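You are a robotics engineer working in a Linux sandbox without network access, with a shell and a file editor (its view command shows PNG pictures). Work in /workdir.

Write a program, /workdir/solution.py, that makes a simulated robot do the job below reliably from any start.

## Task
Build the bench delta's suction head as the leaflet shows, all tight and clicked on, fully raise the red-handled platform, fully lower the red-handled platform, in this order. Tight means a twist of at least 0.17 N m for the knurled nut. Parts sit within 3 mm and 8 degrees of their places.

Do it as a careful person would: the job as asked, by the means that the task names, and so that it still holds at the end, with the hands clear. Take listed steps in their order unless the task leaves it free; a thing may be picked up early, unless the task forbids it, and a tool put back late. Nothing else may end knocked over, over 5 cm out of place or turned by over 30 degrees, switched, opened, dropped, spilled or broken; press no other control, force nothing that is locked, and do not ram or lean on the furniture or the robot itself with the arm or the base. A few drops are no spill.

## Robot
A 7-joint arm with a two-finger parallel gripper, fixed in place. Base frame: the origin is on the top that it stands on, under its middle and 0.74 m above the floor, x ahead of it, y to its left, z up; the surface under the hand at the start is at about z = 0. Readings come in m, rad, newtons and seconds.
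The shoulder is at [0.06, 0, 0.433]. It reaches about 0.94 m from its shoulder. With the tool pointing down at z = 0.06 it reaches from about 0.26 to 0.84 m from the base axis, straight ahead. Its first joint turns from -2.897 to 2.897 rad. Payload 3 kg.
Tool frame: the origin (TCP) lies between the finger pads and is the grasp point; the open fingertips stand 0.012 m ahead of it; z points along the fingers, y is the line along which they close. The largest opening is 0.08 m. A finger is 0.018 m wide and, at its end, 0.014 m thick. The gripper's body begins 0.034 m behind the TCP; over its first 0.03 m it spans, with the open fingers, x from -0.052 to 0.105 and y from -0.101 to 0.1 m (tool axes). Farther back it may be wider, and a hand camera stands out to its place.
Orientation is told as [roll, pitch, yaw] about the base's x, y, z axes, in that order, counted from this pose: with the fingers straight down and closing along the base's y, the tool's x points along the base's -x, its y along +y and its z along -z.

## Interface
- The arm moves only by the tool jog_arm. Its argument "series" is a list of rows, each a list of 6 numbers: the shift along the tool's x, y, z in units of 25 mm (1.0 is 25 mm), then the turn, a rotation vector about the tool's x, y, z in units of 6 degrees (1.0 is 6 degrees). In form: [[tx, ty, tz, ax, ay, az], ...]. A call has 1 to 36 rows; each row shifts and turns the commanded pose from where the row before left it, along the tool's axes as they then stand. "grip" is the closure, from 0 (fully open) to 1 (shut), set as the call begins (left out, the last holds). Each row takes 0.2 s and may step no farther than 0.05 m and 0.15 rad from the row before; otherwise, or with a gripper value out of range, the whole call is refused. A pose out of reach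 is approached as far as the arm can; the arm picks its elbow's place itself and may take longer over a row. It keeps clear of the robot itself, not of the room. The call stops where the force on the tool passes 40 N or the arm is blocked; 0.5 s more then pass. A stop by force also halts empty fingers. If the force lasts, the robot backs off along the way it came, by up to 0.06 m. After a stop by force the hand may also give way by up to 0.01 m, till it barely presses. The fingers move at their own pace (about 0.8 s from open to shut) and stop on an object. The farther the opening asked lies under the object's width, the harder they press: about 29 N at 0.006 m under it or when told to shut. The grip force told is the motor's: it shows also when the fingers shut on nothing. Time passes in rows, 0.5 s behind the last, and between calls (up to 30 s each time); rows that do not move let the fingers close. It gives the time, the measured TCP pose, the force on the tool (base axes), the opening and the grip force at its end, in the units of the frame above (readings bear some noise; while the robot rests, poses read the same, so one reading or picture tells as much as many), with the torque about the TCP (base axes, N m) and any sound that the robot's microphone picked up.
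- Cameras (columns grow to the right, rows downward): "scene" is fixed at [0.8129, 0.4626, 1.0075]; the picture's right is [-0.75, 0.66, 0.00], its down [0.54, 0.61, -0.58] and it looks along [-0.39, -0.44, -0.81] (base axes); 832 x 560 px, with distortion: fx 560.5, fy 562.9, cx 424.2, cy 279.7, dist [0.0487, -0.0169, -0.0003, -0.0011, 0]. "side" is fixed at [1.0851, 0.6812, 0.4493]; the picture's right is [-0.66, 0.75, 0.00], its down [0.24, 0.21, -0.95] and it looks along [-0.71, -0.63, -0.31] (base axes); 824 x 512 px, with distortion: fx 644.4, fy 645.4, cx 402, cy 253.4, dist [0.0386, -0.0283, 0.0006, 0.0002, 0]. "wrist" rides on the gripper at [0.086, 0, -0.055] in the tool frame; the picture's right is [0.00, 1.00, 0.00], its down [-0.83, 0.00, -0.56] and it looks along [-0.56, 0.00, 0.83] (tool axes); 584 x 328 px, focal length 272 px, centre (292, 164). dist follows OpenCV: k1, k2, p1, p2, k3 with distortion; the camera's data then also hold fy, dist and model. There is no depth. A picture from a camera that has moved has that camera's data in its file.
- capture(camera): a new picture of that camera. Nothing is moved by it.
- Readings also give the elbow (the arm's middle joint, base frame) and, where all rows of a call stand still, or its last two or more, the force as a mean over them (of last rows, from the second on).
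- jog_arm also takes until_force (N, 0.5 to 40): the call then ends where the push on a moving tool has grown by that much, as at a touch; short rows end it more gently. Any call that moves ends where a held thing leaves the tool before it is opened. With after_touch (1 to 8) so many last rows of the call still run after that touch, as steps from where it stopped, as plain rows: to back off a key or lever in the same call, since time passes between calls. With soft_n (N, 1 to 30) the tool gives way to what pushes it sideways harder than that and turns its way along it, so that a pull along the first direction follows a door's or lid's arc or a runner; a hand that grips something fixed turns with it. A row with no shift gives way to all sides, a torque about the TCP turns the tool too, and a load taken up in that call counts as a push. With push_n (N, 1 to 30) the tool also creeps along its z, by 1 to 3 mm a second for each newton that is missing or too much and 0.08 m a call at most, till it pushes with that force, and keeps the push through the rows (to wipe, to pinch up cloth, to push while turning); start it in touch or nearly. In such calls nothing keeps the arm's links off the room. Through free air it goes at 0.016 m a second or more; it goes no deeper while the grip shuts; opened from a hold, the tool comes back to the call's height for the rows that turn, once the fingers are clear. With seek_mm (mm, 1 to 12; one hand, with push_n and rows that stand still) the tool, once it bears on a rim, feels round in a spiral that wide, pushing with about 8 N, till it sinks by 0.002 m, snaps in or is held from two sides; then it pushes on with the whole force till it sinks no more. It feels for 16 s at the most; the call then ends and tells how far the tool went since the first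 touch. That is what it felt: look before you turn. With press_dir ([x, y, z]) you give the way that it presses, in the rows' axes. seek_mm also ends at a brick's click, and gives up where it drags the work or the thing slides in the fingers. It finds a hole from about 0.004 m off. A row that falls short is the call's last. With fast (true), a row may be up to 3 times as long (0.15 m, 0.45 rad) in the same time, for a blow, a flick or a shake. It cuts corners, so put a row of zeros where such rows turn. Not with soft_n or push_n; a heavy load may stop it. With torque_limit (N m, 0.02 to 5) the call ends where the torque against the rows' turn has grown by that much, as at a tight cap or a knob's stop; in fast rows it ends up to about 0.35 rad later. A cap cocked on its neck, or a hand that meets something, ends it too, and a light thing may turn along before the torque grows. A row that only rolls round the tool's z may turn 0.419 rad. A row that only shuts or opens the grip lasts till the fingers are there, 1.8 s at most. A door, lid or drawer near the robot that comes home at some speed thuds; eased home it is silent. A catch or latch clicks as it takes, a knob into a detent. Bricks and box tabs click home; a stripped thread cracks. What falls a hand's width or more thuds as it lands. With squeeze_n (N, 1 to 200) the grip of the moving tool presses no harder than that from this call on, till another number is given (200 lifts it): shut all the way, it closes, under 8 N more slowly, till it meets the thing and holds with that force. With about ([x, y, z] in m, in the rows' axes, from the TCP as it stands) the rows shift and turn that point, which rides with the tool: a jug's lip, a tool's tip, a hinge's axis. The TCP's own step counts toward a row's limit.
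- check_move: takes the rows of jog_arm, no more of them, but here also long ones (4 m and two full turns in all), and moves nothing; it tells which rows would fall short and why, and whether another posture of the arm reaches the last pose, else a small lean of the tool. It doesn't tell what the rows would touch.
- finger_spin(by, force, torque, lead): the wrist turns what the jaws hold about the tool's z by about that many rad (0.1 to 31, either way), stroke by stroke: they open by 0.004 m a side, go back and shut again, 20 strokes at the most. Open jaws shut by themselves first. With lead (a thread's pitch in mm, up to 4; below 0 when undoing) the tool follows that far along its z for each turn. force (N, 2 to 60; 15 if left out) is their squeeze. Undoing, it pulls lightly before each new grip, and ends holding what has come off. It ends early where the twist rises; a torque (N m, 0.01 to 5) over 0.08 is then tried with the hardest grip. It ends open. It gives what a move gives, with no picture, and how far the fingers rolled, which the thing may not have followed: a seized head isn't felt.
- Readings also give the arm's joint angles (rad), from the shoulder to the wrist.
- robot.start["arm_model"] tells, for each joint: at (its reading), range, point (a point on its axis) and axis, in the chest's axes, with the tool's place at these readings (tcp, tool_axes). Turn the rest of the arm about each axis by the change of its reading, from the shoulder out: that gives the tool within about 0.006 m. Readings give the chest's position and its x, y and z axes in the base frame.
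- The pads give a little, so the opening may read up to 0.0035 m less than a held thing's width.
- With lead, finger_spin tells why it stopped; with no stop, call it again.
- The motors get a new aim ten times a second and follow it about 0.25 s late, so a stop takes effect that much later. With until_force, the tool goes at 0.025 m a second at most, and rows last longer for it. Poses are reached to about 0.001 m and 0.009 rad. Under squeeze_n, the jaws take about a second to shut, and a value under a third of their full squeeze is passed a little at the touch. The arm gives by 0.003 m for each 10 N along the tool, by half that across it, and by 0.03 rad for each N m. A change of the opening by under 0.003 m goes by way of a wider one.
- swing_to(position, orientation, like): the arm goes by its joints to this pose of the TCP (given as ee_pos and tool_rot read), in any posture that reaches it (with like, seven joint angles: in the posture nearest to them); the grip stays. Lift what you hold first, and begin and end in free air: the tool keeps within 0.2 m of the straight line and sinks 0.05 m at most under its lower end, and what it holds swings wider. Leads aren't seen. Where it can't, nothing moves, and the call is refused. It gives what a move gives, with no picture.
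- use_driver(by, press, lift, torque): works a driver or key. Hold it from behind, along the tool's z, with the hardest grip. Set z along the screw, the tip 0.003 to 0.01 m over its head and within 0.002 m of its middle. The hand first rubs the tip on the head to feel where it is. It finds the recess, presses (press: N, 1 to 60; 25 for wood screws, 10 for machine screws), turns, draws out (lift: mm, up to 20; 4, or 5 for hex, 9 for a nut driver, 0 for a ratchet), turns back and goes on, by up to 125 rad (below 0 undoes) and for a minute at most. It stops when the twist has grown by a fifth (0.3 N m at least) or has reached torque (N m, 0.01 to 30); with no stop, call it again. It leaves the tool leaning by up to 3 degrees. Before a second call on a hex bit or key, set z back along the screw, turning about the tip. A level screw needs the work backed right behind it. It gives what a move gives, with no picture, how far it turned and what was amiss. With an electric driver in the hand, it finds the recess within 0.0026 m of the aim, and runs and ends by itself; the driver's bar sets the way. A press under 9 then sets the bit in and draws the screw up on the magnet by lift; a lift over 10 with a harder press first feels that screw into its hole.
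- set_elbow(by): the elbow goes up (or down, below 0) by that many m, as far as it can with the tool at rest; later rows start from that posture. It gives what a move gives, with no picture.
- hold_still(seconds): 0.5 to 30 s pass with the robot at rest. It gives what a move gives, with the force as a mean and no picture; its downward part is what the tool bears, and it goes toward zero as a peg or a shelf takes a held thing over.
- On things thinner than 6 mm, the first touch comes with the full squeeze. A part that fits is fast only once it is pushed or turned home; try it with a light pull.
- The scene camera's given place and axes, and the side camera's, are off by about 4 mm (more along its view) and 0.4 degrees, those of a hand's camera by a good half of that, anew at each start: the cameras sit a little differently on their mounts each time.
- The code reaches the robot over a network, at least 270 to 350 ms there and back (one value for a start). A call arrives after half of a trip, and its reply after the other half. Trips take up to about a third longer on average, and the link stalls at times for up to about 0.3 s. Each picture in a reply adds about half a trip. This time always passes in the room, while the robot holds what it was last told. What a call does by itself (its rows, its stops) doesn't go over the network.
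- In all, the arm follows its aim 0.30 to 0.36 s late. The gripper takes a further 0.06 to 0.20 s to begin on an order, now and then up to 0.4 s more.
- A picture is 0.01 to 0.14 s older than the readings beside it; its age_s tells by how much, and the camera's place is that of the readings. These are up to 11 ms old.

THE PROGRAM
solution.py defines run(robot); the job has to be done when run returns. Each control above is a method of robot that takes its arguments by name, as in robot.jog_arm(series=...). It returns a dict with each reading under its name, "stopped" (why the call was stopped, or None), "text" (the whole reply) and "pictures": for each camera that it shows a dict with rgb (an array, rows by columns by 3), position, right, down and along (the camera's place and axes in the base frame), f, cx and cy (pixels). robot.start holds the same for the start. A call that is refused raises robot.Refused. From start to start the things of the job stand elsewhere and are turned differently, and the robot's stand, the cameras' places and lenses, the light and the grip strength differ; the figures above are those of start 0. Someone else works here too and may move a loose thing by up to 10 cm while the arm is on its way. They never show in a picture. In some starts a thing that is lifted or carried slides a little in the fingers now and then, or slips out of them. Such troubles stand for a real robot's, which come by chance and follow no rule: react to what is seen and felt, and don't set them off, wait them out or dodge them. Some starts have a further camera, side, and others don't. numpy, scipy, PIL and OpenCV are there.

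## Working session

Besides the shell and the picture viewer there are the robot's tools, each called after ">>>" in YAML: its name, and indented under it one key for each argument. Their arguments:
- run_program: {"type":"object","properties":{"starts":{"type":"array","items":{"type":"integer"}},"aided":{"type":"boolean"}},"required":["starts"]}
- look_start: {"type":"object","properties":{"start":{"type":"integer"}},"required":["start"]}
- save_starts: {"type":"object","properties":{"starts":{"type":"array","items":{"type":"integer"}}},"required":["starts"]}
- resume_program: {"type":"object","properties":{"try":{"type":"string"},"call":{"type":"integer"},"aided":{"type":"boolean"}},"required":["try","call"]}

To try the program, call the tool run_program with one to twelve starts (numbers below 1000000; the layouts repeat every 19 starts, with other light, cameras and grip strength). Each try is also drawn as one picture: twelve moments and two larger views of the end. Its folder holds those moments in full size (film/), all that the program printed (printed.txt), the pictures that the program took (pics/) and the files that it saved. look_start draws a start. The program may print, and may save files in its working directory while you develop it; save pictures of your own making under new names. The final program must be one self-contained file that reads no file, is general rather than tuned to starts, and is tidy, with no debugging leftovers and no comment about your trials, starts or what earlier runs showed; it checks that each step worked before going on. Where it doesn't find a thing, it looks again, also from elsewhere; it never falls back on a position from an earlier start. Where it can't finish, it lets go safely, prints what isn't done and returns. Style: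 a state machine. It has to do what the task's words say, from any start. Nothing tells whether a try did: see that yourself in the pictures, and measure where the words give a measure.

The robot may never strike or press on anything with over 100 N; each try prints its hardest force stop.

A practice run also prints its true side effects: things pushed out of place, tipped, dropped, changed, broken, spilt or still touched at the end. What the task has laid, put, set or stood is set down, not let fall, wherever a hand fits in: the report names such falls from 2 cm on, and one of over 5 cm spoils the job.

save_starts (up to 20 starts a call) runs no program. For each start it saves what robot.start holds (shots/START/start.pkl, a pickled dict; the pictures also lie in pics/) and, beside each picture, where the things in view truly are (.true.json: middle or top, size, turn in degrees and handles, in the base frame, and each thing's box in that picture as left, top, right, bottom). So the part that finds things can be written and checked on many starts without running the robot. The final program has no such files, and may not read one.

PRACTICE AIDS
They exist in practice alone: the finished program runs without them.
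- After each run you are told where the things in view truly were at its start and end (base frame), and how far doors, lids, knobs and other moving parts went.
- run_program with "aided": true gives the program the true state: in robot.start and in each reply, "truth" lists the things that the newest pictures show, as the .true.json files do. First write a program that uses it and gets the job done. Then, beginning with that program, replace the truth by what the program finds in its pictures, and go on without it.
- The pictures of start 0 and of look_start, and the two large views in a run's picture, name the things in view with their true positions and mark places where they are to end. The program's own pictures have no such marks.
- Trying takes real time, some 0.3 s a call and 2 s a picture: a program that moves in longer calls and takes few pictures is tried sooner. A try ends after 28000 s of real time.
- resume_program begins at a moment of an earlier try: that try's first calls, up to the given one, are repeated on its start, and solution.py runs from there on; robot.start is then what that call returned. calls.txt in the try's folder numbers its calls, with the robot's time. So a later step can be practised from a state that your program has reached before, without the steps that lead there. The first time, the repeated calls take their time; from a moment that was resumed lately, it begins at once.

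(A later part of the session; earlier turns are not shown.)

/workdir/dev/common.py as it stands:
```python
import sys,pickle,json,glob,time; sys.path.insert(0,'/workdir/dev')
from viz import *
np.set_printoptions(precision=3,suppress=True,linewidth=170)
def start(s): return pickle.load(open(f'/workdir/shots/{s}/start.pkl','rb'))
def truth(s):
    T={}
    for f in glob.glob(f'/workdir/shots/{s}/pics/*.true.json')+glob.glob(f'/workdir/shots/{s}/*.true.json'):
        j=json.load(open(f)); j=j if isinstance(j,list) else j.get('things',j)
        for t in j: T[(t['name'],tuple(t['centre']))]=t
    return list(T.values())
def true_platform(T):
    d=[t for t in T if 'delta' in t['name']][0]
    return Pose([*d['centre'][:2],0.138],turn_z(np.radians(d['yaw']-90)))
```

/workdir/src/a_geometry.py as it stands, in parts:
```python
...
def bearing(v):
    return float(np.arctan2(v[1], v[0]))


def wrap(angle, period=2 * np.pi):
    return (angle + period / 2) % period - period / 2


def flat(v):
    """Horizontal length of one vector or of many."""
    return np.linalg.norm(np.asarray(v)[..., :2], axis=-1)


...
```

```bash
cd /workdir; cat dev/collect.py; cat dev/mech.py | head -150; ls dev runs | head -100
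```

```text
import sys,pickle,time; sys.path.insert(0,'/workdir/src')
from j_looking import *
np.set_printoptions(precision=4,suppress=True,linewidth=160)
class Tap:
    """wraps robot, logs"""
    def __init__(s,robot): s.r=robot; s.start=robot.start; s.Refused=robot.Refused; s.log=[]; s.last=robot.start; s.tag=''; s.truth=robot.start.get('truth'); s.refused=0
    def __getattr__(s,name):
        def f(**k):
            try: x=getattr(s.r,name)(**k)
            except s.r.Refused as e: s.refused+=1; print('REFUSED',name,np.round(k.get('like',0),2),'from',s.last['joint angles'],e); raise
            if 'ee_pos' in x: s.last=x
            if x.get('stopped'): print(name,x['stopped'][:80])
            if x.get('truth'): s.truth=x['truth']
            if name=='capture': s.log.append(dict(tag=s.tag,pic=x['pictures'][k['camera']],cam=k['camera'],truth=x.get('truth'),reading={a:b for a,b in s.last.items() if a not in('truth','pictures')}))
            return x
        return f
def collect(robot):
    tap=Tap(robot); arm=Arm(tap); bench=Bench(); sc=Scout(arm,bench); t0=time.time()
    P=robot.start['pictures']; V=[View(P[c]) for c in ('scene','side') if c in P]+[arm.view(P['wrist'])]
    try:
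        for v in V: bench.note_table(v)
        bench.platform=find_platform(V)
        tap.tag='survey'; S=list(sc.sweep(bench.platform.p,0.58,120)); 
        bench.platform=find_platform(S) or bench.platform; bench.leaflet=find_leaflet(V+S,bench.plan,bench.on_table); bench.surveyed=True
        tap.tag='cal'; C=sc.calibrate()
        print(len(S),'views; plat',bench.platform.p,'leaflet',bench.platform.local(bench.leaflet.p),'mount',arm.mount*1000,np.round(support(Platform(),bench.platform,C),2))
        things=[]
        for T in [robot.start['truth']]+[l['truth'] for l in tap.log]:
            for t in T or []:
                if 'delta' in t['name'] or 'platform' in t['name']: continue
                old=[u for u in things if u['name']==t['name'] and flat(np.array(u['centre'])-t['centre'])<0.01]
                if not old: things.append(t)
        while things:
            t=min(things,key=lambda t:flat(np.array(t['centre'])-arm.pose.p)); things.remove(t); p=np.array(t['centre']); tap.tag=f"A {t['name']} {len(things)}"
            try:
                a=sc.look_at(p,0.22,np.radians(-22))
                p=np.array(min([u for u in tap.truth if u['name']==t['name']]+[dict(centre=[9,9,9])],key=lambda u:flat(np.array(u['centre'])-p))['centre'])
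                if p[0]>5: continue
                tap.tag='B'+tap.tag[1:]; b=sc.look_at(p,0.16,0,[a]); tap.log[-1]['target']=tap.log[-2]['target']=p
            except Trouble as e: print('trouble',t['name'],p,e)
    finally:
        pickle.dump(dict(start={k:v for k,v in robot.start.items()},log=tap.log,mount=arm.mount,platform=(bench.platform.p,bench.platform.R),leaflet=None if bench.leaflet is None else (bench.leaflet.p,bench.leaflet.R)),open('data.pkl','wb'))
        print('refused',tap.refused,'rt %.0f'%(time.time()-t0))
import sys,time,pickle; sys.path.insert(0,'/workdir/dev')
from viz import *
np.set_printoptions(precision=4,suppress=True,linewidth=160)
D=np.radians
SKIP=('text','truth','arm_model','chest axes','chest position','pictures','elbow','joint angles',"joints allow a turn about the tool's z of",'taken','stops so far')
def rows(a,b,step=0.045,tn=0.14):
    rv=rotvec_of(a.R.T@b.R); n=max(1,int(np.ceil(max(np.linalg.norm(b.p-a.p)/step,np.linalg.norm(rv)/tn))))
    out=[];R=a.R
    for i in range(n):
        out.append([float(v) for v in list(R.T@(b.p-a.p)/n/0.025)+list(rv/n/D(6))]); R=R@turn(rv/n)
    return out
class M:
    def __init__(s,robot,mount=(-0.0014,0.0001,0.0055,-0.0061,0.0006,0.0016,0)):
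        s.robot=robot; s.r=robot.start; s.cmd=pose_of(s.r); s.n=0; s.k=1; s.mount=np.array(mount,float); s.log=[]; s.truth=s.r.get('truth'); s.cit=None
    @property
    def pose(s): return pose_of(s.r)
    def call(s,name,show=True,**k):
        t=time.time(); r=getattr(s.robot,name)(**k); s.n+=1
        if 'ee_pos' in r: s.r=r
        if r.get('truth'): s.truth=r['truth']
        if show or r.get('stopped'):
            print(s.n,name,{a:b for a,b in k.items() if a!='series'},'rt%.0f'%(time.time()-t),' '.join(f'{a}={str(b)[:260]}' for a,b in r.items() if a not in SKIP and b is not None and not a.startswith('stopped in')).replace('wrist_force','F').replace('finger_',''),flush=True)
        return r
    def go(s,p,R=None,step=0.045,tn=0.14,tail=0,show=False,**k):
        g=Pose(p,s.cmd.R if R is None else R); se=rows(s.cmd,g,step,tn)+[[0]*6]*tail
        if len(se)>36:
            s.call('jog_arm',show,series=se[:-36],**k); se=se[-36:]
        r=s.call('jog_arm',show or bool(set(k)-{'grip'}),series=se,**k)
        if r['stopped'] or set(k)&{'soft_n','push_n'}: s.sync()
        else:
            s.cmd=g
            if np.linalg.norm(r['wrist_force'])<2:
                s.k+=1; m=s.pose; s.cmd=Pose(g.p+(m.p-g.p)/s.k,turn(rotvec_of(m.R@g.R.T)/s.k)@g.R)
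        return r
    def sync(s): s.cmd=s.pose; s.k=1
    def rel(s,d,**k): return s.go(s.cmd.p+d,**k)
    def grip(s,gap,show=True,**k): return s.call('jog_arm',show,series=[[0]*6],grip=float(np.clip(1-gap/0.08,0,1)),**k)
    def cap(s,tag='',c='wrist'):
        x=s.call('capture',False,camera=c); P=x['pictures'][c]
        s.log.append(dict(P,cam=c,tag=tag,truth=x.get('truth'),reading={k:v for k,v in s.r.items() if k not in('truth','pictures')}))
        cv2.imwrite(f'c{len(s.log)-1:03d}_{tag}.png',P['rgb'][...,::-1]); pickle.dump(s.log,open('log.pkl','wb'))
        if c!='wrist': return View(P)
        if s.cit is None: s.cit=Pose([0.0863,-0.0003,-0.0542],TOOL_DOWN@np.array([[0.0018,1,-0.001],[0.8262,-0.001,0.5635],[0.5635,-0.0018,-0.8262]]).T)
        return View(P,s.mount,View(P).given@s.cit.inverse(),s.r['finger_gap'])
    def tr(s,name,near=None):
        s.call('check_move',False,series=[[0]*6])
        T=[t for t in s.truth if name in t['name']]
        if near is not None: T=[min(T,key=lambda t:np.linalg.norm(np.array(t['centre'])-near))]
        for t in T: print('    TRUTH',{k:v for k,v in t.items() if k not in('size','box','moves','axis')})
        return T
    def show(s,v,items,name): cv2.imwrite(name+'.png',draw(v,items,2))
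PLAT=Pose([0.35955,-0.08568,0.1372],turn_z(-0.001))
def pick(b,kind,name,near,yaw=0,dx=0,low=0.0015,gap=0.045):
    sh=SHAPES[kind]; t=b.tr(name,np.array(near))[0]; S=Pose(t['centre']); R=tool_axes(yaw)
    b.go(vec(*b.cmd.p[:2],max(b.cmd.p[2],0.25)))
    b.go(vec(*S.p[:2],0.24),R,grip=1-gap/0.08); b.go(S.p+UP*0.07,R)
    t=b.tr(name,np.array(near))[0]
    if flat(S.p-t['centre'])>0.003: S=Pose(t['centre']); b.go(S.p+UP*0.07,R)
    S.p[2]=t['foot_top_z'][0]+sh.height/2-0.0008
    v=b.cap(kind); _,S=slide(sh,S,v,0.006); S=fit(sh,S,[v],[0.003,0.003,0,0,0,0],(3,2,1.5))
    b.go(S.p+UP*(0.012+low-sh.height/2)-R[:,0]*dx,R,step=0.015); print('pre',(b.pose.inverse()@S).p*1000); b.grip(0,False); print('gap',b.r['finger_gap'],b.r['grip_force'],b.r['wrist_force'])
    H=b.pose.inverse()@S; H.p[:2]=0; H.R=TOOL_DOWN.T
    b.rel(UP*0.03,step=0.01); b.go(vec(*b.cmd.p[:2],0.24))
    return H
def inhand(b,kind,H):
    sh=SHAPES[kind]; v=b.cap('held_'+kind); Q=fit(sh,v.tool@H,[v],[0.002,0.001,0.001,0.0,0.03,0],(5,4,3,2,1.5),axes=v.tool.R); H=v.tool.inverse()@Q
    print('in hand',H.p*1000,'axis',H.axis,np.round(support(sh,Q,[v]),2)); cv2.imwrite(f'o{len(b.log):03d}.png',draw(v,[(sh,Q)],3,(400,360))); return H
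def put(b,kind,H,i,yaw,seat,release=True):
    sh=SHAPES[kind]; top=PLAT.world(Platform.studs[i])+UP*STUD_LENGTH; R=tool_axes(yaw)
    at=lambda z: top+UP*(z+sh.height/2)-R@H.p
    b.go(at(0.02),R); H=inhand(b,kind,H); b.go(at(0.004),R,step=0.005); print('err',(b.pose.p-at(0.004))*1000)
    r=b.go(at(seat-STUD_LENGTH-0.002),R,step=0.002,until_force=5); print('bottom rel top',(b.pose.p-at(0))*1000)
    if release: b.grip(2*sh.radius+0.012,False); b.go(at(0.03),R,step=0.02); b.tr(kind,top)
    return at

from d_kinematics import *
def euler(R): return [float(v) for v in Rotation.from_matrix(R@TOOL_DOWN.T).as_euler('xyz')]
def best_q(K,goals,q0=None):
    Q=np.array([K.postures(g) for g in goals]); ok=~np.isnan(Q).any(axis=(0,2)); 
    if not ok.any(): return None,1e9
    Q=Q[:,ok]; q=Q[0]; pts=K.chain(q)[2]
    c=(0.02/np.maximum(K.room(Q),1e-3)).sum(2).max(0)+3*(pts[:,3,2].max()-pts[:,3,2])+0.15*abs(q[:,2])+abs(Q[0]-Q[-1]).max(1)*0.3+0.05*abs(q[:,4])
    if q0 is not None: c+=0.03*abs(q-q0).max(1)
    i=c.argmin(); return q[i],c[i]
def swing(b,q,show=True):
    g=b.K.pose(q); t0=b.r['time_s']
    try: r=b.call('swing_to',False,position=[float(v) for v in g.p],orientation=euler(g.R),like=[float(v) for v in q])
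    except b.robot.Refused as e: print('REFUSED',e); return False
    b.cmd=g; b.k=1
    if show: print('swing dt %.1f'%(r['time_s']-t0),'q',np.round(q,2),'dq',np.round(np.array(r['joint angles'])-q,2),'dp',np.round((b.pose.p-g.p)*1000,1),r['stopped'] or '')
    return True

def best_q(K,goals,q0=None):
    Q=np.array([K.postures(g) for g in goals]); ok=~np.isnan(Q).any(axis=(0,2)); 
    if not ok.any(): return None,1e9
    Q=Q[:,ok]; q=Q[0]; pts=K.chain(q)[2]
    side=np.cross(unit((goals[0].p-K.shoulder)*vec(1,1,0)),UP); el=pts[:,3]-K.shoulder
    c=(0.02/np.maximum(K.room(Q),1e-3)).sum(2).max(0)+3*abs(el@side)+3*np.maximum(0,-el[:,2])+0.1*abs(q[:,2])+abs(Q[0]-Q[-1]).max(1)*0.2+0.08*abs(q[:,4])+0.3*(abs(q[:,6]+0.785)>2.0)
    if q0 is not None: c+=0.03*abs(q-q0).max(1)
    i=c.argmin(); return q[i],c[i]
def to(b,p,yaws=np.arange(0,360,20),low=0.04,lean=0,off=np.zeros(3),show=False):
    c=[best_q(b.K,[Pose(p-R@off,R),Pose(p-R@off-UP*low,R)],np.array(b.r['joint angles'])) for R in [tool_axes(y,lean) for y in D(yaws)]]
    q=min(c,key=lambda x:x[1])[0]; swing(b,q,show); return q
def raise_(b,z=0.33):
    q=np.array(b.r['joint angles'])
    if b.cmd.p[2]<z-0.02:
        p=b.cmd.p.copy(); d=(p-b.K.shoulder)*vec(1,1,0); p=b.K.shoulder*vec(1,1,0)+unit(d)*max(flat(d),0.34); p[2]=z
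        Q=b.K.postures(Pose(p,b.cmd.R)); Q=Q[~np.isnan(Q[:,0])]
        swing(b,Q[np.linalg.norm(Q-q,axis=1).argmin()],False)
def over(b,p,z=0.33):
    d=(vec(*p)-b.K.shoulder)*vec(1,1,0); p=b.K.shoulder*vec(1,1,0)+unit(d)*max(flat(d),0.34); p[2]=z; to(b,p,[np.degrees(bearing(d))+45],0)
def pick(b,kind,name,near,yaws,dx=0,low=0.0015,gap=0.045):
    sh=SHAPES[kind]; raise_(b); b.grip(gap,False); over(b,near); t=b.tr(name,np.array(near))[0]; S=Pose(t['centre'])
    to(b,S.p+UP*0.07,yaws,0.07); R=b.cmd.R
    t=b.tr(name,np.array(near))[0]
    if flat(S.p-t['centre'])>0.003: S=Pose(t['centre']); b.go(S.p+UP*0.07,R)
    S.p[2]=t['foot_top_z'][0]+sh.height/2-0.0008
    v=b.cap(kind); _,S=slide(sh,S,v,0.006); S=fit(sh,S,[v],[0.003,0.003,0,0,0,0],(3,2,1.5))
    b.go(S.p+UP*(0.012+low-sh.height/2)-R[:,0]*dx,R,step=0.015); print('pre',(b.pose.inverse()@S).p*1000); b.grip(0,False); print('gap',b.r['finger_gap'],b.r['grip_force'],b.r['wrist_force'])
    H=b.pose.inverse()@S; H.p[:2]=0; H.R=TOOL_DOWN.T
    b.rel(UP*0.06,step=0.015)
    return H
def put(b,kind,H,i,seat,release=True,hover=0.02):
    sh=SHAPES[kind]; top=PLAT.world(Platform.studs[i])+UP*STUD_LENGTH
    raise_(b); over(b,top); q=to(b,top+UP*(hover+sh.height/2),low=0.05,off=H.p,show=True); R=b.cmd.R
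    at=lambda z: top+UP*(z+sh.height/2)-R@H.p
    H=inhand(b,kind,H); b.go(at(0.004),R,step=0.005); print('err',(b.pose.p-at(0.004))*1000)
    r=b.go(at(seat-STUD_LENGTH-0.002),R,step=0.002,until_force=5); print('bottom rel top',(b.pose.p-at(0))*1000)
    if release: b.grip(2*sh.radius+0.012,False); b.go(at(0.02),R,step=0.02); b.tr(kind,top)
    return at

def pick2(b,kind,name,near,yaws,dx=0,low=0.0015,gap=0.045):
    for k in range(3):
        H=pick(b,kind,name,near,yaws,dx,low,gap)
        if b.r['finger_gap']>0.008: return H
        near=b.tr(name,np.array(near))[0]['centre']
def hover(b,kind,H,i,yaws=np.arange(0,360,20),h=0.02):
    sh=SHAPES[kind]; top=PLAT.world(Platform.studs[i])+UP*STUD_LENGTH
    raise_(b); over(b,top); q=to(b,top+UP*(h+sh.height/2),yaws,low=0.05,off=H.p,show=True); R=b.cmd.R
    H=inhand(b,kind,H)
    return lambda z: top+UP*(z+sh.height/2)-R@H.p
dev:
__pycache__
collect.py
common.py
data.py
fake.py
fit1.py
geo.py
kin_numeric_old.py
lib.py
mech.py
mont.py
rect.py
t1.py
t10.py
t11.py
t12.py
t13.py
t14.py
t15.py
t16.py
t17.py
t18.py
t19.py
t2.py
t3.py
t4.py
t5.py
t6.py
t7.py
t8.py
t9.py
viz.py

runs:
002_start5
003_start0
004_start0
006_start0
007_start0
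008_start0
009_start0
010_start0
011_start0
012_start0
013_start0
014_start0
014_start19
014_start38
015_start0
015_start1
015_start11
015_start12
015_start15
015_start16
015_start18
015_start2
015_start5
015_start6
015_start7
015_start9
```

```bash
cd /workdir; cat dev/data.py dev/viz.py dev/fake.py; head -c 2500 v/all.txt
```

```text
import sys; sys.path.insert(0,'/workdir/dev')
from fake import *
KIND={'star gasket':'gasket','star manifold':'manifold','brass filter':'filter','blue ejector':'ejector','knurled nut':'nut','small suction cup':'cup','white muffler':'muffler'}
def runs(pat='015'): return sorted(glob.glob(f'/workdir/runs/{pat}_start*/data.pkl'),key=lambda f:int(f.split('start')[1].split('/')[0]))
class Data:
    def __init__(s,f):
        s.n=int(f.split('start')[1].split('/')[0]); d=s.d=pickle.load(open(f,'rb'))
        class R: start=d['start']
        s.arm=Arm(R); s.arm.mount[:]=d['mount']; s.bench=Bench(); s.bench.platform=Pose(*d['platform']); s.bench.leaflet=Pose(*d['leaflet']); s.bench.surveyed=True
        s.log=d['log']
        for l in s.log:
            s.arm.reading=l['reading']; l['view']=s.arm.view(l['pic'])
        s.survey=[l['view'] for l in s.log if l['tag']=='survey']; s.cal=[l['view'] for l in s.log if l['tag']=='cal']
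        s.pairs=[]
        for a,b in zip(s.log,s.log[1:]):
            if a['tag'][0]=='A' and b['tag'][0]=='B':
                name=a['tag'][2:].rsplit(' ',1)[0]; t=min([u for u in b['truth'] if u['name']==name],key=lambda u:flat(np.array(u['centre'])-b['target']))
                s.pairs.append((KIND[name],t,a['view'],b['view']))
        P=d['start']['pictures']; s.fixed=[View(P[c]) for c in ('scene','side') if c in P]
        for v in s.fixed[:1]+s.survey: s.bench.note_table(v)
def crop(v,p,half=0.03,size=120,gamma=0.8):
    c=v.project(np.array(p)); k=size/(2*half*v.scale(np.array(p))); M=np.array([[k,0,size/2-k*c[0]],[0,k,size/2-k*c[1]]])
    im=cv2.warpAffine(v.rgb[...,::-1],M,(size,size),flags=cv2.INTER_CUBIC); return (255*(np.clip(im,0,255)/255)**gamma).astype(np.uint8)
import sys; sys.path.insert(0,'/workdir/src')
from c_vision import *
def draw(view,items,z=3,crop=None,gamma=0.8):
    im=np.clip(view.rgb[...,::-1],0,255); im=(255*(im/255)**gamma).astype(np.uint8)
    im=cv2.resize(im,None,fx=z,fy=z,interpolation=cv2.INTER_CUBIC); allp=[]
    for sh,pose in items:
        _,px,_=view.trace(sh,pose); allp.append(px)
        for p,s in zip(px,view.shows(px)):
            if abs(p).max()<5000: cv2.circle(im,tuple(int(round(v)) for v in (p+0.5)*z-0.5),1,(0,255,0) if s else (0,0,255),-1)
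    if crop:
        a=np.concatenate(allp); c=(a.min(0)+a.max(0))/2*z; im=cv2.getRectSubPix(im,crop,(float(c[0]),float(c[1])))
    return im
def sheet(ims,out='/workdir/v/a.png',cols=4):
    h=max(i.shape[0] for i in ims); w=max(i.shape[1] for i in ims)
    ims=[np.pad(i,((0,h-i.shape[0]),(0,w-i.shape[1]),(0,0))) for i in ims]
    while len(ims)%cols: ims.append(ims[0]*0)
    cv2.imwrite(out,np.vstack([np.hstack(ims[i:i+cols]) for i in range(0,len(ims),cols)]))
def label(im,t,y=14): cv2.putText(im,t,(3,y),0,0.45,(0,255,255),1); return im
def pose_of(r): return Pose(r['ee_pos'],Rotation.from_euler('xyz',r['tool_rot']).as_matrix()@TOOL_DOWN)
def logview(L,mount): return View(L,mount,pose_of(L['reading']),L['reading']['finger_gap'])
def fmt(p): return f"{np.round(p.p*1000,2)} rv {np.round(np.degrees(rotvec_of(p.R)),2)}"
"""A kinematic stand-in for the robot, to check planning code without the simulator."""
import sys; sys.path.insert(0,'/workdir/dev')
from common import *
from j_looking import *
class Fake:
    class Refused(Exception): pass
    def __init__(s,n): s.start=start(n); s.K=Kinematics(s.start); s.q=np.array(s.start['joint angles']); s.gap=0.08; s.n=0; s.cmd=s.K.pose(s.q)
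    def reply(s):
        g=s.K.pose(s.q); return {'ee_pos':g.p,'tool_rot':Rotation.from_matrix(g.R@TOOL_DOWN).as_euler('xyz'),'joint angles':s.q,'finger_gap':s.gap,'stopped':None,'text':''}
    def swing_to(s,position,orientation,like): s.q=np.array(like); s.n+=1; s.cmd=s.K.pose(s.q); return s.reply()
    def jog_arm(s,series,grip=None,**k):
        if grip is not None: s.gap=0.08*(1-grip)
        for r in series: s.cmd=s.cmd@Pose(np.array(r[:3])*0.025,turn(np.array(r[3:])*np.radians(6)))
        Q=s.K.postures(s.cmd); s.q=Q[np.nanargmin(np.linalg.norm(Q-s.q,axis=1))]; return s.reply()
    def capture(s,camera):
        c=s.K.pose(s.q)@WRIST_CAMERA; return {'pictures':{'wrist':{**s.start['pictures']['wrist'],'rgb':np.zeros((328,584,3)),'position':c.p,'right':c.R[:,0],'down':c.R[:,1],'along':c.R[:,2]}}}
if __name__=='__main__':
    n=int(sys.argv[1]); r=Fake(n); arm=Arm(r); bench=Bench(); sc=Scout(arm,bench)
    P=r.start['pictures']; V=[View(P[c]) for c in ('scene','side') if c in P]+[arm.view(P['wrist'])]
    for v in V: bench.note_table(v)
    bench.platform=true_platform(truth(n)); t=time.time()
    for v in sc.sweep(bench.platform.p,0.58,120): print('view',v.eye,time.time()-t)
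    bench.leaflet=find_leaflet(V,bench.plan,bench.on_table); bench.surveyed=True
    for T in truth(n)[:4]:
        t=time.time(); a=sc.look_at(np.array(T['centre']),0.22,np.radians(-22)); b=sc.look_at(np.array(T['centre']),0.16,0,[a]); print(T['name'],T['centre'],a.eye,b.eye,time.time()-t)
0 [0.2779, 0.3968, 0.4356] [0.0, 0.0, 0.0] {'scene': ((560, 832, 3), [0.81, 0.46, 1.01], 560.5), 'wrist': ((328, 584, 3), [0.19, 0.4, 0.49], 271.8), 'side': ((512, 824, 3), [1.09, 0.68, 0.45], 644.4)}
1 [0.4226, -0.2924, 0.3469] [0.0, 0.0, 0.0] {'scene': ((560, 832, 3), [0.75, 0.55, 0.91], 581.5), 'wrist': ((328, 584, 3), [0.34, -0.29, 0.4], 271.8), 'side': ((512, 824, 3), [1.05, 0.66, 0.38], 689.6)}
2 [0.4369, -0.1531, 0.4216] [0.0, 0.0, 0.0] {'scene': ((560, 832, 3), [1.1, 0.58, 1.07], 752.5), 'wrist': ((328, 584, 3), [0.35, -0.15, 0.48], 271.8), 'side': ((512, 824, 3), [0.99, 0.58, 0.43], 689.6)}
3 [0.4205, -0.0036, 0.4002] [0.0, 0.0, 0.0] {'scene': ((560, 832, 3), [0.98, 0.41, 0.8], 681.8), 'wrist': ((328, 584, 3), [0.34, -0.0, 0.45], 271.8), 'side': ((512, 824, 3), [1.07, -0.9, 0.57], 689.6)}
4 [0.4703, 0.3037, 0.3465] [0.0, 0.0, 0.0] {'scene': ((560, 832, 3), [0.65, -0.69, 0.96], 692.8), 'wrist': ((328, 584, 3), [0.38, 0.3, 0.4], 271.8), 'side': ((512, 824, 3), [1.2, -0.59, 0.58], 689.6)}
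5 [0.4687, 0.0312, 0.3501] [0.0, 0.0, 0.0] {'scene': ((560, 832, 3), [0.52, 1.0, 0.71], 700.8), 'wrist': ((328, 584, 3), [0.38, 0.03, 0.4], 271.8), 'side': ((512, 824, 3), [1.6, -0.4, 0.74], 689.6)}
6 [-0.021, 0.4228, 0.4063] [0.0, 0.0, 0.0] {'scene': ((560, 832, 3), [-0.11, 0.88, 0.94], 671.0), 'wrist': ((328, 584, 3), [-0.11, 0.42, 0.46], 271.8), 'side': ((512, 824, 3), [-0.66, 1.17, 0.55], 689.6)}
7 [0.4537, 0.1835, 0.3661] [0.0, 0.0, 0.0] {'scene': ((560, 832, 3), [0.1, 1.41, 0.9], 752.5), 'wrist': ((328, 584, 3), [0.37, 0.18, 0.42], 271.8), 'side': ((512, 824, 3), [1.29, -0.07, 0.38], 689.6)}
8 [0.3461, 0.3261, 0.3642] [0.0, 0.0, 0.002] {'scene': ((560, 832, 3), [1.14, -0.02, 0.93], 646.2), 'wrist': ((328, 584, 3), [0.26, 0.33, 0.42], 271.8), 'side': ((512, 824, 3), [0.11, 0.97, 0.57], 572.5)}
9 [0.36, -0.3253, 0.4324] [0.0, 0.0, 0.0] {'scene': ((560, 832, 3), [0.74, 0.38, 0.99], 594.1), 'wrist': ((328, 584, 3), [0.27, -0.32, 0.49], 271.8), 'side': ((512, 824, 3), [0.99, 0.59, 0.48], 675.1)}
10 [0.465, -0.1378, 0.3592] [0.0, 0.0, 0.0] {'scene': ((560, 832, 3), [0.73, -0.81, 1.02], 729.1), 'wrist': ((328, 584, 3), [0.38, -0.14, 0.41], 271.8), 'side': ((512, 824, 3), [1.14, 0.92, 0.48], 689.6)}
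11 [0.3932, 0.2842, 0.3607] [0.0, 0.0, 0.0] {'scene': ((560, 832, 3), [0.4, 0.92, 0.76], 675.4), 'wrist': ((328, 584, 3), [0.31, 0.28, 0.41], 271.8), 'side': ((512, 824, 3), [1.6, -0.12, 0.55], 663.0)}
12 [0.3495, -0.366, 0.3444] [0.0, 0.0, 0.0] {'scene': ((560, 832, 3), [
```

View /workdir/start0/pics/000_scene.png

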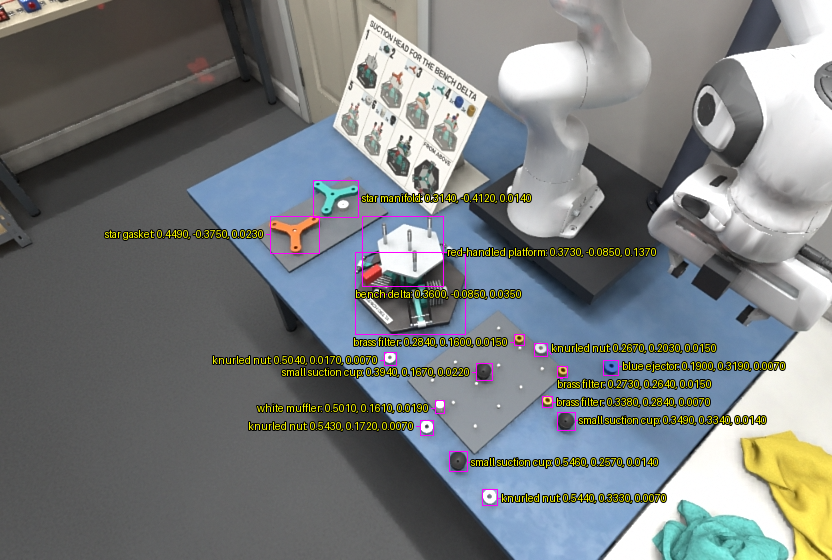

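```bash
cd /workdir; grep -h -E "finger_spin|heard|seek" runs/01[0-4]_start*/printed.txt | cut -c1-520 | awk 'NR%3==1' | head -24
```

```text
10 finger_spin {'by': 6.0, 'lead': 2.0} rt3 stopped=the jaws are shut, and hold nothing time_s=29.9 ee_pos=[0.2058, 0.1861, 0.1944] tool_rot=[0.0, -0.002, -2.095] F=[-0.8, -0.5, 0.6] mean force=[0.06, 0.02, 0.05] torque=[0.03, -0.01, -0.02] gap=0.0001 grip_force=9.7 fingers rolled=0.0 strokes=0
6 finger_spin {'by': 6.3, 'lead': 2.0, 'torque': 0.25} rt2 stopped=the jaws are shut, and hold nothing time_s=255.3 ee_pos=[0.3583, -0.0828, 0.2094] tool_rot=[-0.002, 0.002, 0.0] F=[0.1, 0.2, 0.2] mean force=[0.14, 0.14, 0.05] torque=[-0.03, -0.03, 0.0] gap=0.0002 grip_force=0.1 fingers rolled=0.0 strokes=0
20 finger_spin {'by': 6.3, 'lead': 2.0, 'torque': 0.25} rt43 time_s=63.3 ee_pos=[0.386, -0.0397, 0.1873] tool_rot=[-0.008, -0.003, 1.026] F=[-0.1, -0.3, -0.3] mean force=[-0.04, -0.08, -0.08] torque=[-0.04, 0.05, -0.02] gap=0.035 grip_force=0.1 fingers rolled=6.301 strokes=4
15 jog_arm {'until_force': 3} rt7 stopped=stopped in row 28: the force on the tool changed by as much as was asked; the commanded pose now lies on the row's line, as far along as the tool got time_s=28.2 ee_pos=[0.3856, -0.0405, 0.1983] tool_rot=[-0.004, 0.0, 0.696] F=[1.6, 2.6, -0.3] torque=[-0.1, -0.09, 0.0] gap=0.026 grip_force=28.7 heard=snap
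44 jog_arm {'push_n': 20, 'seek_mm': 4} rt9 stopped=stopped in row 3: it sank and bears again, or is held from two sides; the commanded pose is now the measured one time_s=77.5 ee_pos=[0.3856, -0.1308, 0.2105] tool_rot=[0.014, -0.003, 1.068] F=[-0.2, 0.6, 0.9] mean force=[-2.58, -0.29, 7.82] torque=[0.07, 0.08, 0.03] gap=0.0275 grip_force=29.4 the tool went since the first touch=[0.0, 0.0002, -0.0003]
17 jog_arm {'push_n': 10, 'seek_mm': 4} rt7 stopped=stopped in row 3: it sank and bears again, or is held from two sides; the commanded pose is now the measured one time_s=35.1 ee_pos=[0.3859, -0.0399, 0.2004] tool_rot=[-0.003, -0.002, 0.346] F=[0.0, 0.1, 0.7] mean force=[-2.54, -0.09, 8.07] torque=[-0.02, -0.03, 0.0] gap=0.0265 grip_force=38.7 the tool went since the first touch=[0.0, 0.0, -0.0001]
15 jog_arm {'until_force': 3} rt7 stopped=stopped in row 28: the force on the tool changed by as much as was asked; the commanded pose now lies on the row's line, as far along as the tool got time_s=27.2 ee_pos=[0.3856, -0.0401, 0.1988] tool_rot=[0.004, 0.003, 0.695] F=[0.8, 1.1, 0.3] torque=[0.17, 0.07, -0.02] gap=0.0259 grip_force=43.0 heard=snap
69 jog_arm {'until_force': 3} rt9 stopped=stopped in row 26: the force on the tool changed by as much as was asked; the commanded pose now lies on the row's line, as far along as the tool got time_s=120.0 ee_pos=[0.3597, -0.0848, 0.2019] tool_rot=[0.0, 0.0, 0.005] F=[0.6, 1.5, -1.0] torque=[0.09, -0.01, -0.03] gap=0.0153 grip_force=42.5 heard=snap
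```

```bash
cd /workdir; cat dev/common.py; python - <<'E'
import sys; sys.path.insert(0,'dev')
from common import *
for n in range(19):
    T=truth(n); P=true_platform(T)
    print(n,'plat r_s %.2f'%flat(P.p-vec(.06,0,0)),'handle vs outward %4.0f'%np.degrees(wrap(bearing(P.R[:,0])-bearing(P.p-vec(.06,0,0)))),[(t['name'][5:9],round(t['centre'][2],3),round(flat(np.array(t['centre'])-vec(.06,0,0)),2)) for t in T if 'star' in t['name']], len(T))
E
```

```text
import sys,pickle,json,glob,time; sys.path.insert(0,'/workdir/dev')
from viz import *
np.set_printoptions(precision=3,suppress=True,linewidth=170)
def start(s): return pickle.load(open(f'/workdir/shots/{s}/start.pkl','rb'))
def truth(s):
    T={}
    for f in glob.glob(f'/workdir/shots/{s}/pics/*.true.json')+glob.glob(f'/workdir/shots/{s}/*.true.json'):
        j=json.load(open(f)); j=j if isinstance(j,list) else j.get('things',j)
        for t in j: T[(t['name'],tuple(t['centre']))]=t
    return list(T.values())
def true_platform(T):
    d=[t for t in T if 'delta' in t['name']][0]
    return Pose([*d['centre'][:2],0.138],turn_z(np.radians(d['yaw']-90)))
0 plat r_s 0.31 handle vs outward   16 [('gask', 0.023, np.float64(0.54)), ('mani', 0.014, np.float64(0.48))] 16
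1 plat r_s 0.28 handle vs outward   28 [('gask', 0.023, np.float64(0.52)), ('mani', 0.026, np.float64(0.44))] 16
2 plat r_s 0.31 handle vs outward   37 [('gask', 0.023, np.float64(0.58)), ('mani', 0.026, np.float64(0.5))] 16
3 plat r_s 0.46 handle vs outward  -50 [('gask', 0.023, np.float64(0.61)), ('mani', 0.014, np.float64(0.62))] 16
4 plat r_s 0.31 handle vs outward   16 [('gask', 0.023, np.float64(0.51)), ('mani', 0.026, np.float64(0.41))] 16
5 plat r_s 0.40 handle vs outward   37 [('gask', 0.023, np.float64(0.65)), ('mani', 0.026, np.float64(0.59))] 16
6 plat r_s 0.53 handle vs outward  -54 [('gask', 0.023, np.float64(0.75)), ('mani', 0.014, np.float64(0.74))] 16
7 plat r_s 0.32 handle vs outward    8 [('gask', 0.023, np.float64(0.53)), ('mani', 0.026, np.float64(0.42))] 16
8 plat r_s 0.40 handle vs outward   37 [('gask', 0.023, np.float64(0.62)), ('mani', 0.014, np.float64(0.64))] 16
9 plat r_s 0.27 handle vs outward   43 [('gask', 0.023, np.float64(0.51)), ('mani', 0.026, np.float64(0.48))] 16
10 plat r_s 0.38 handle vs outward   38 [('gask', 0.023, np.float64(0.64)), ('mani', 0.014, np.float64(0.56))] 16
11 plat r_s 0.47 handle vs outward   47 [('gask', 0.023, np.float64(0.71)), ('mani', 0.014, np.float64(0.7))] 16
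12 plat r_s 0.42 handle vs outward  -96 [('gask', 0.023, np.float64(0.21)), ('mani', 0.014, np.float64(0.24))] 16
13 plat r_s 0.45 handle vs outward   45 [('gask', 0.023, np.float64(0.66)), ('mani', 0.026, np.float64(0.62))] 16
14 plat r_s 0.49 handle vs outward   50 [('gask', 0.023, np.float64(0.76)), ('mani', 0.026, np.float64(0.71))] 16
15 plat r_s 0.31 handle vs outward   37 [('gask', 0.023, np.float64(0.55)), ('mani', 0.014, np.float64(0.58))] 16
16 plat r_s 0.40 handle vs outward   37 [('gask', 0.023, np.float64(0.65)), ('mani', 0.026, np.float64(0.58))] 16
17 plat r_s 0.39 handle vs outward   46 [('gask', 0.023, np.float64(0.63)), ('mani', 0.026, np.float64(0.61))] 16
18 plat r_s 0.35 handle vs outward   32 [('gask', 0.023, np.float64(0.6)), ('mani', 0.026, np.float64(0.52))] 16
```

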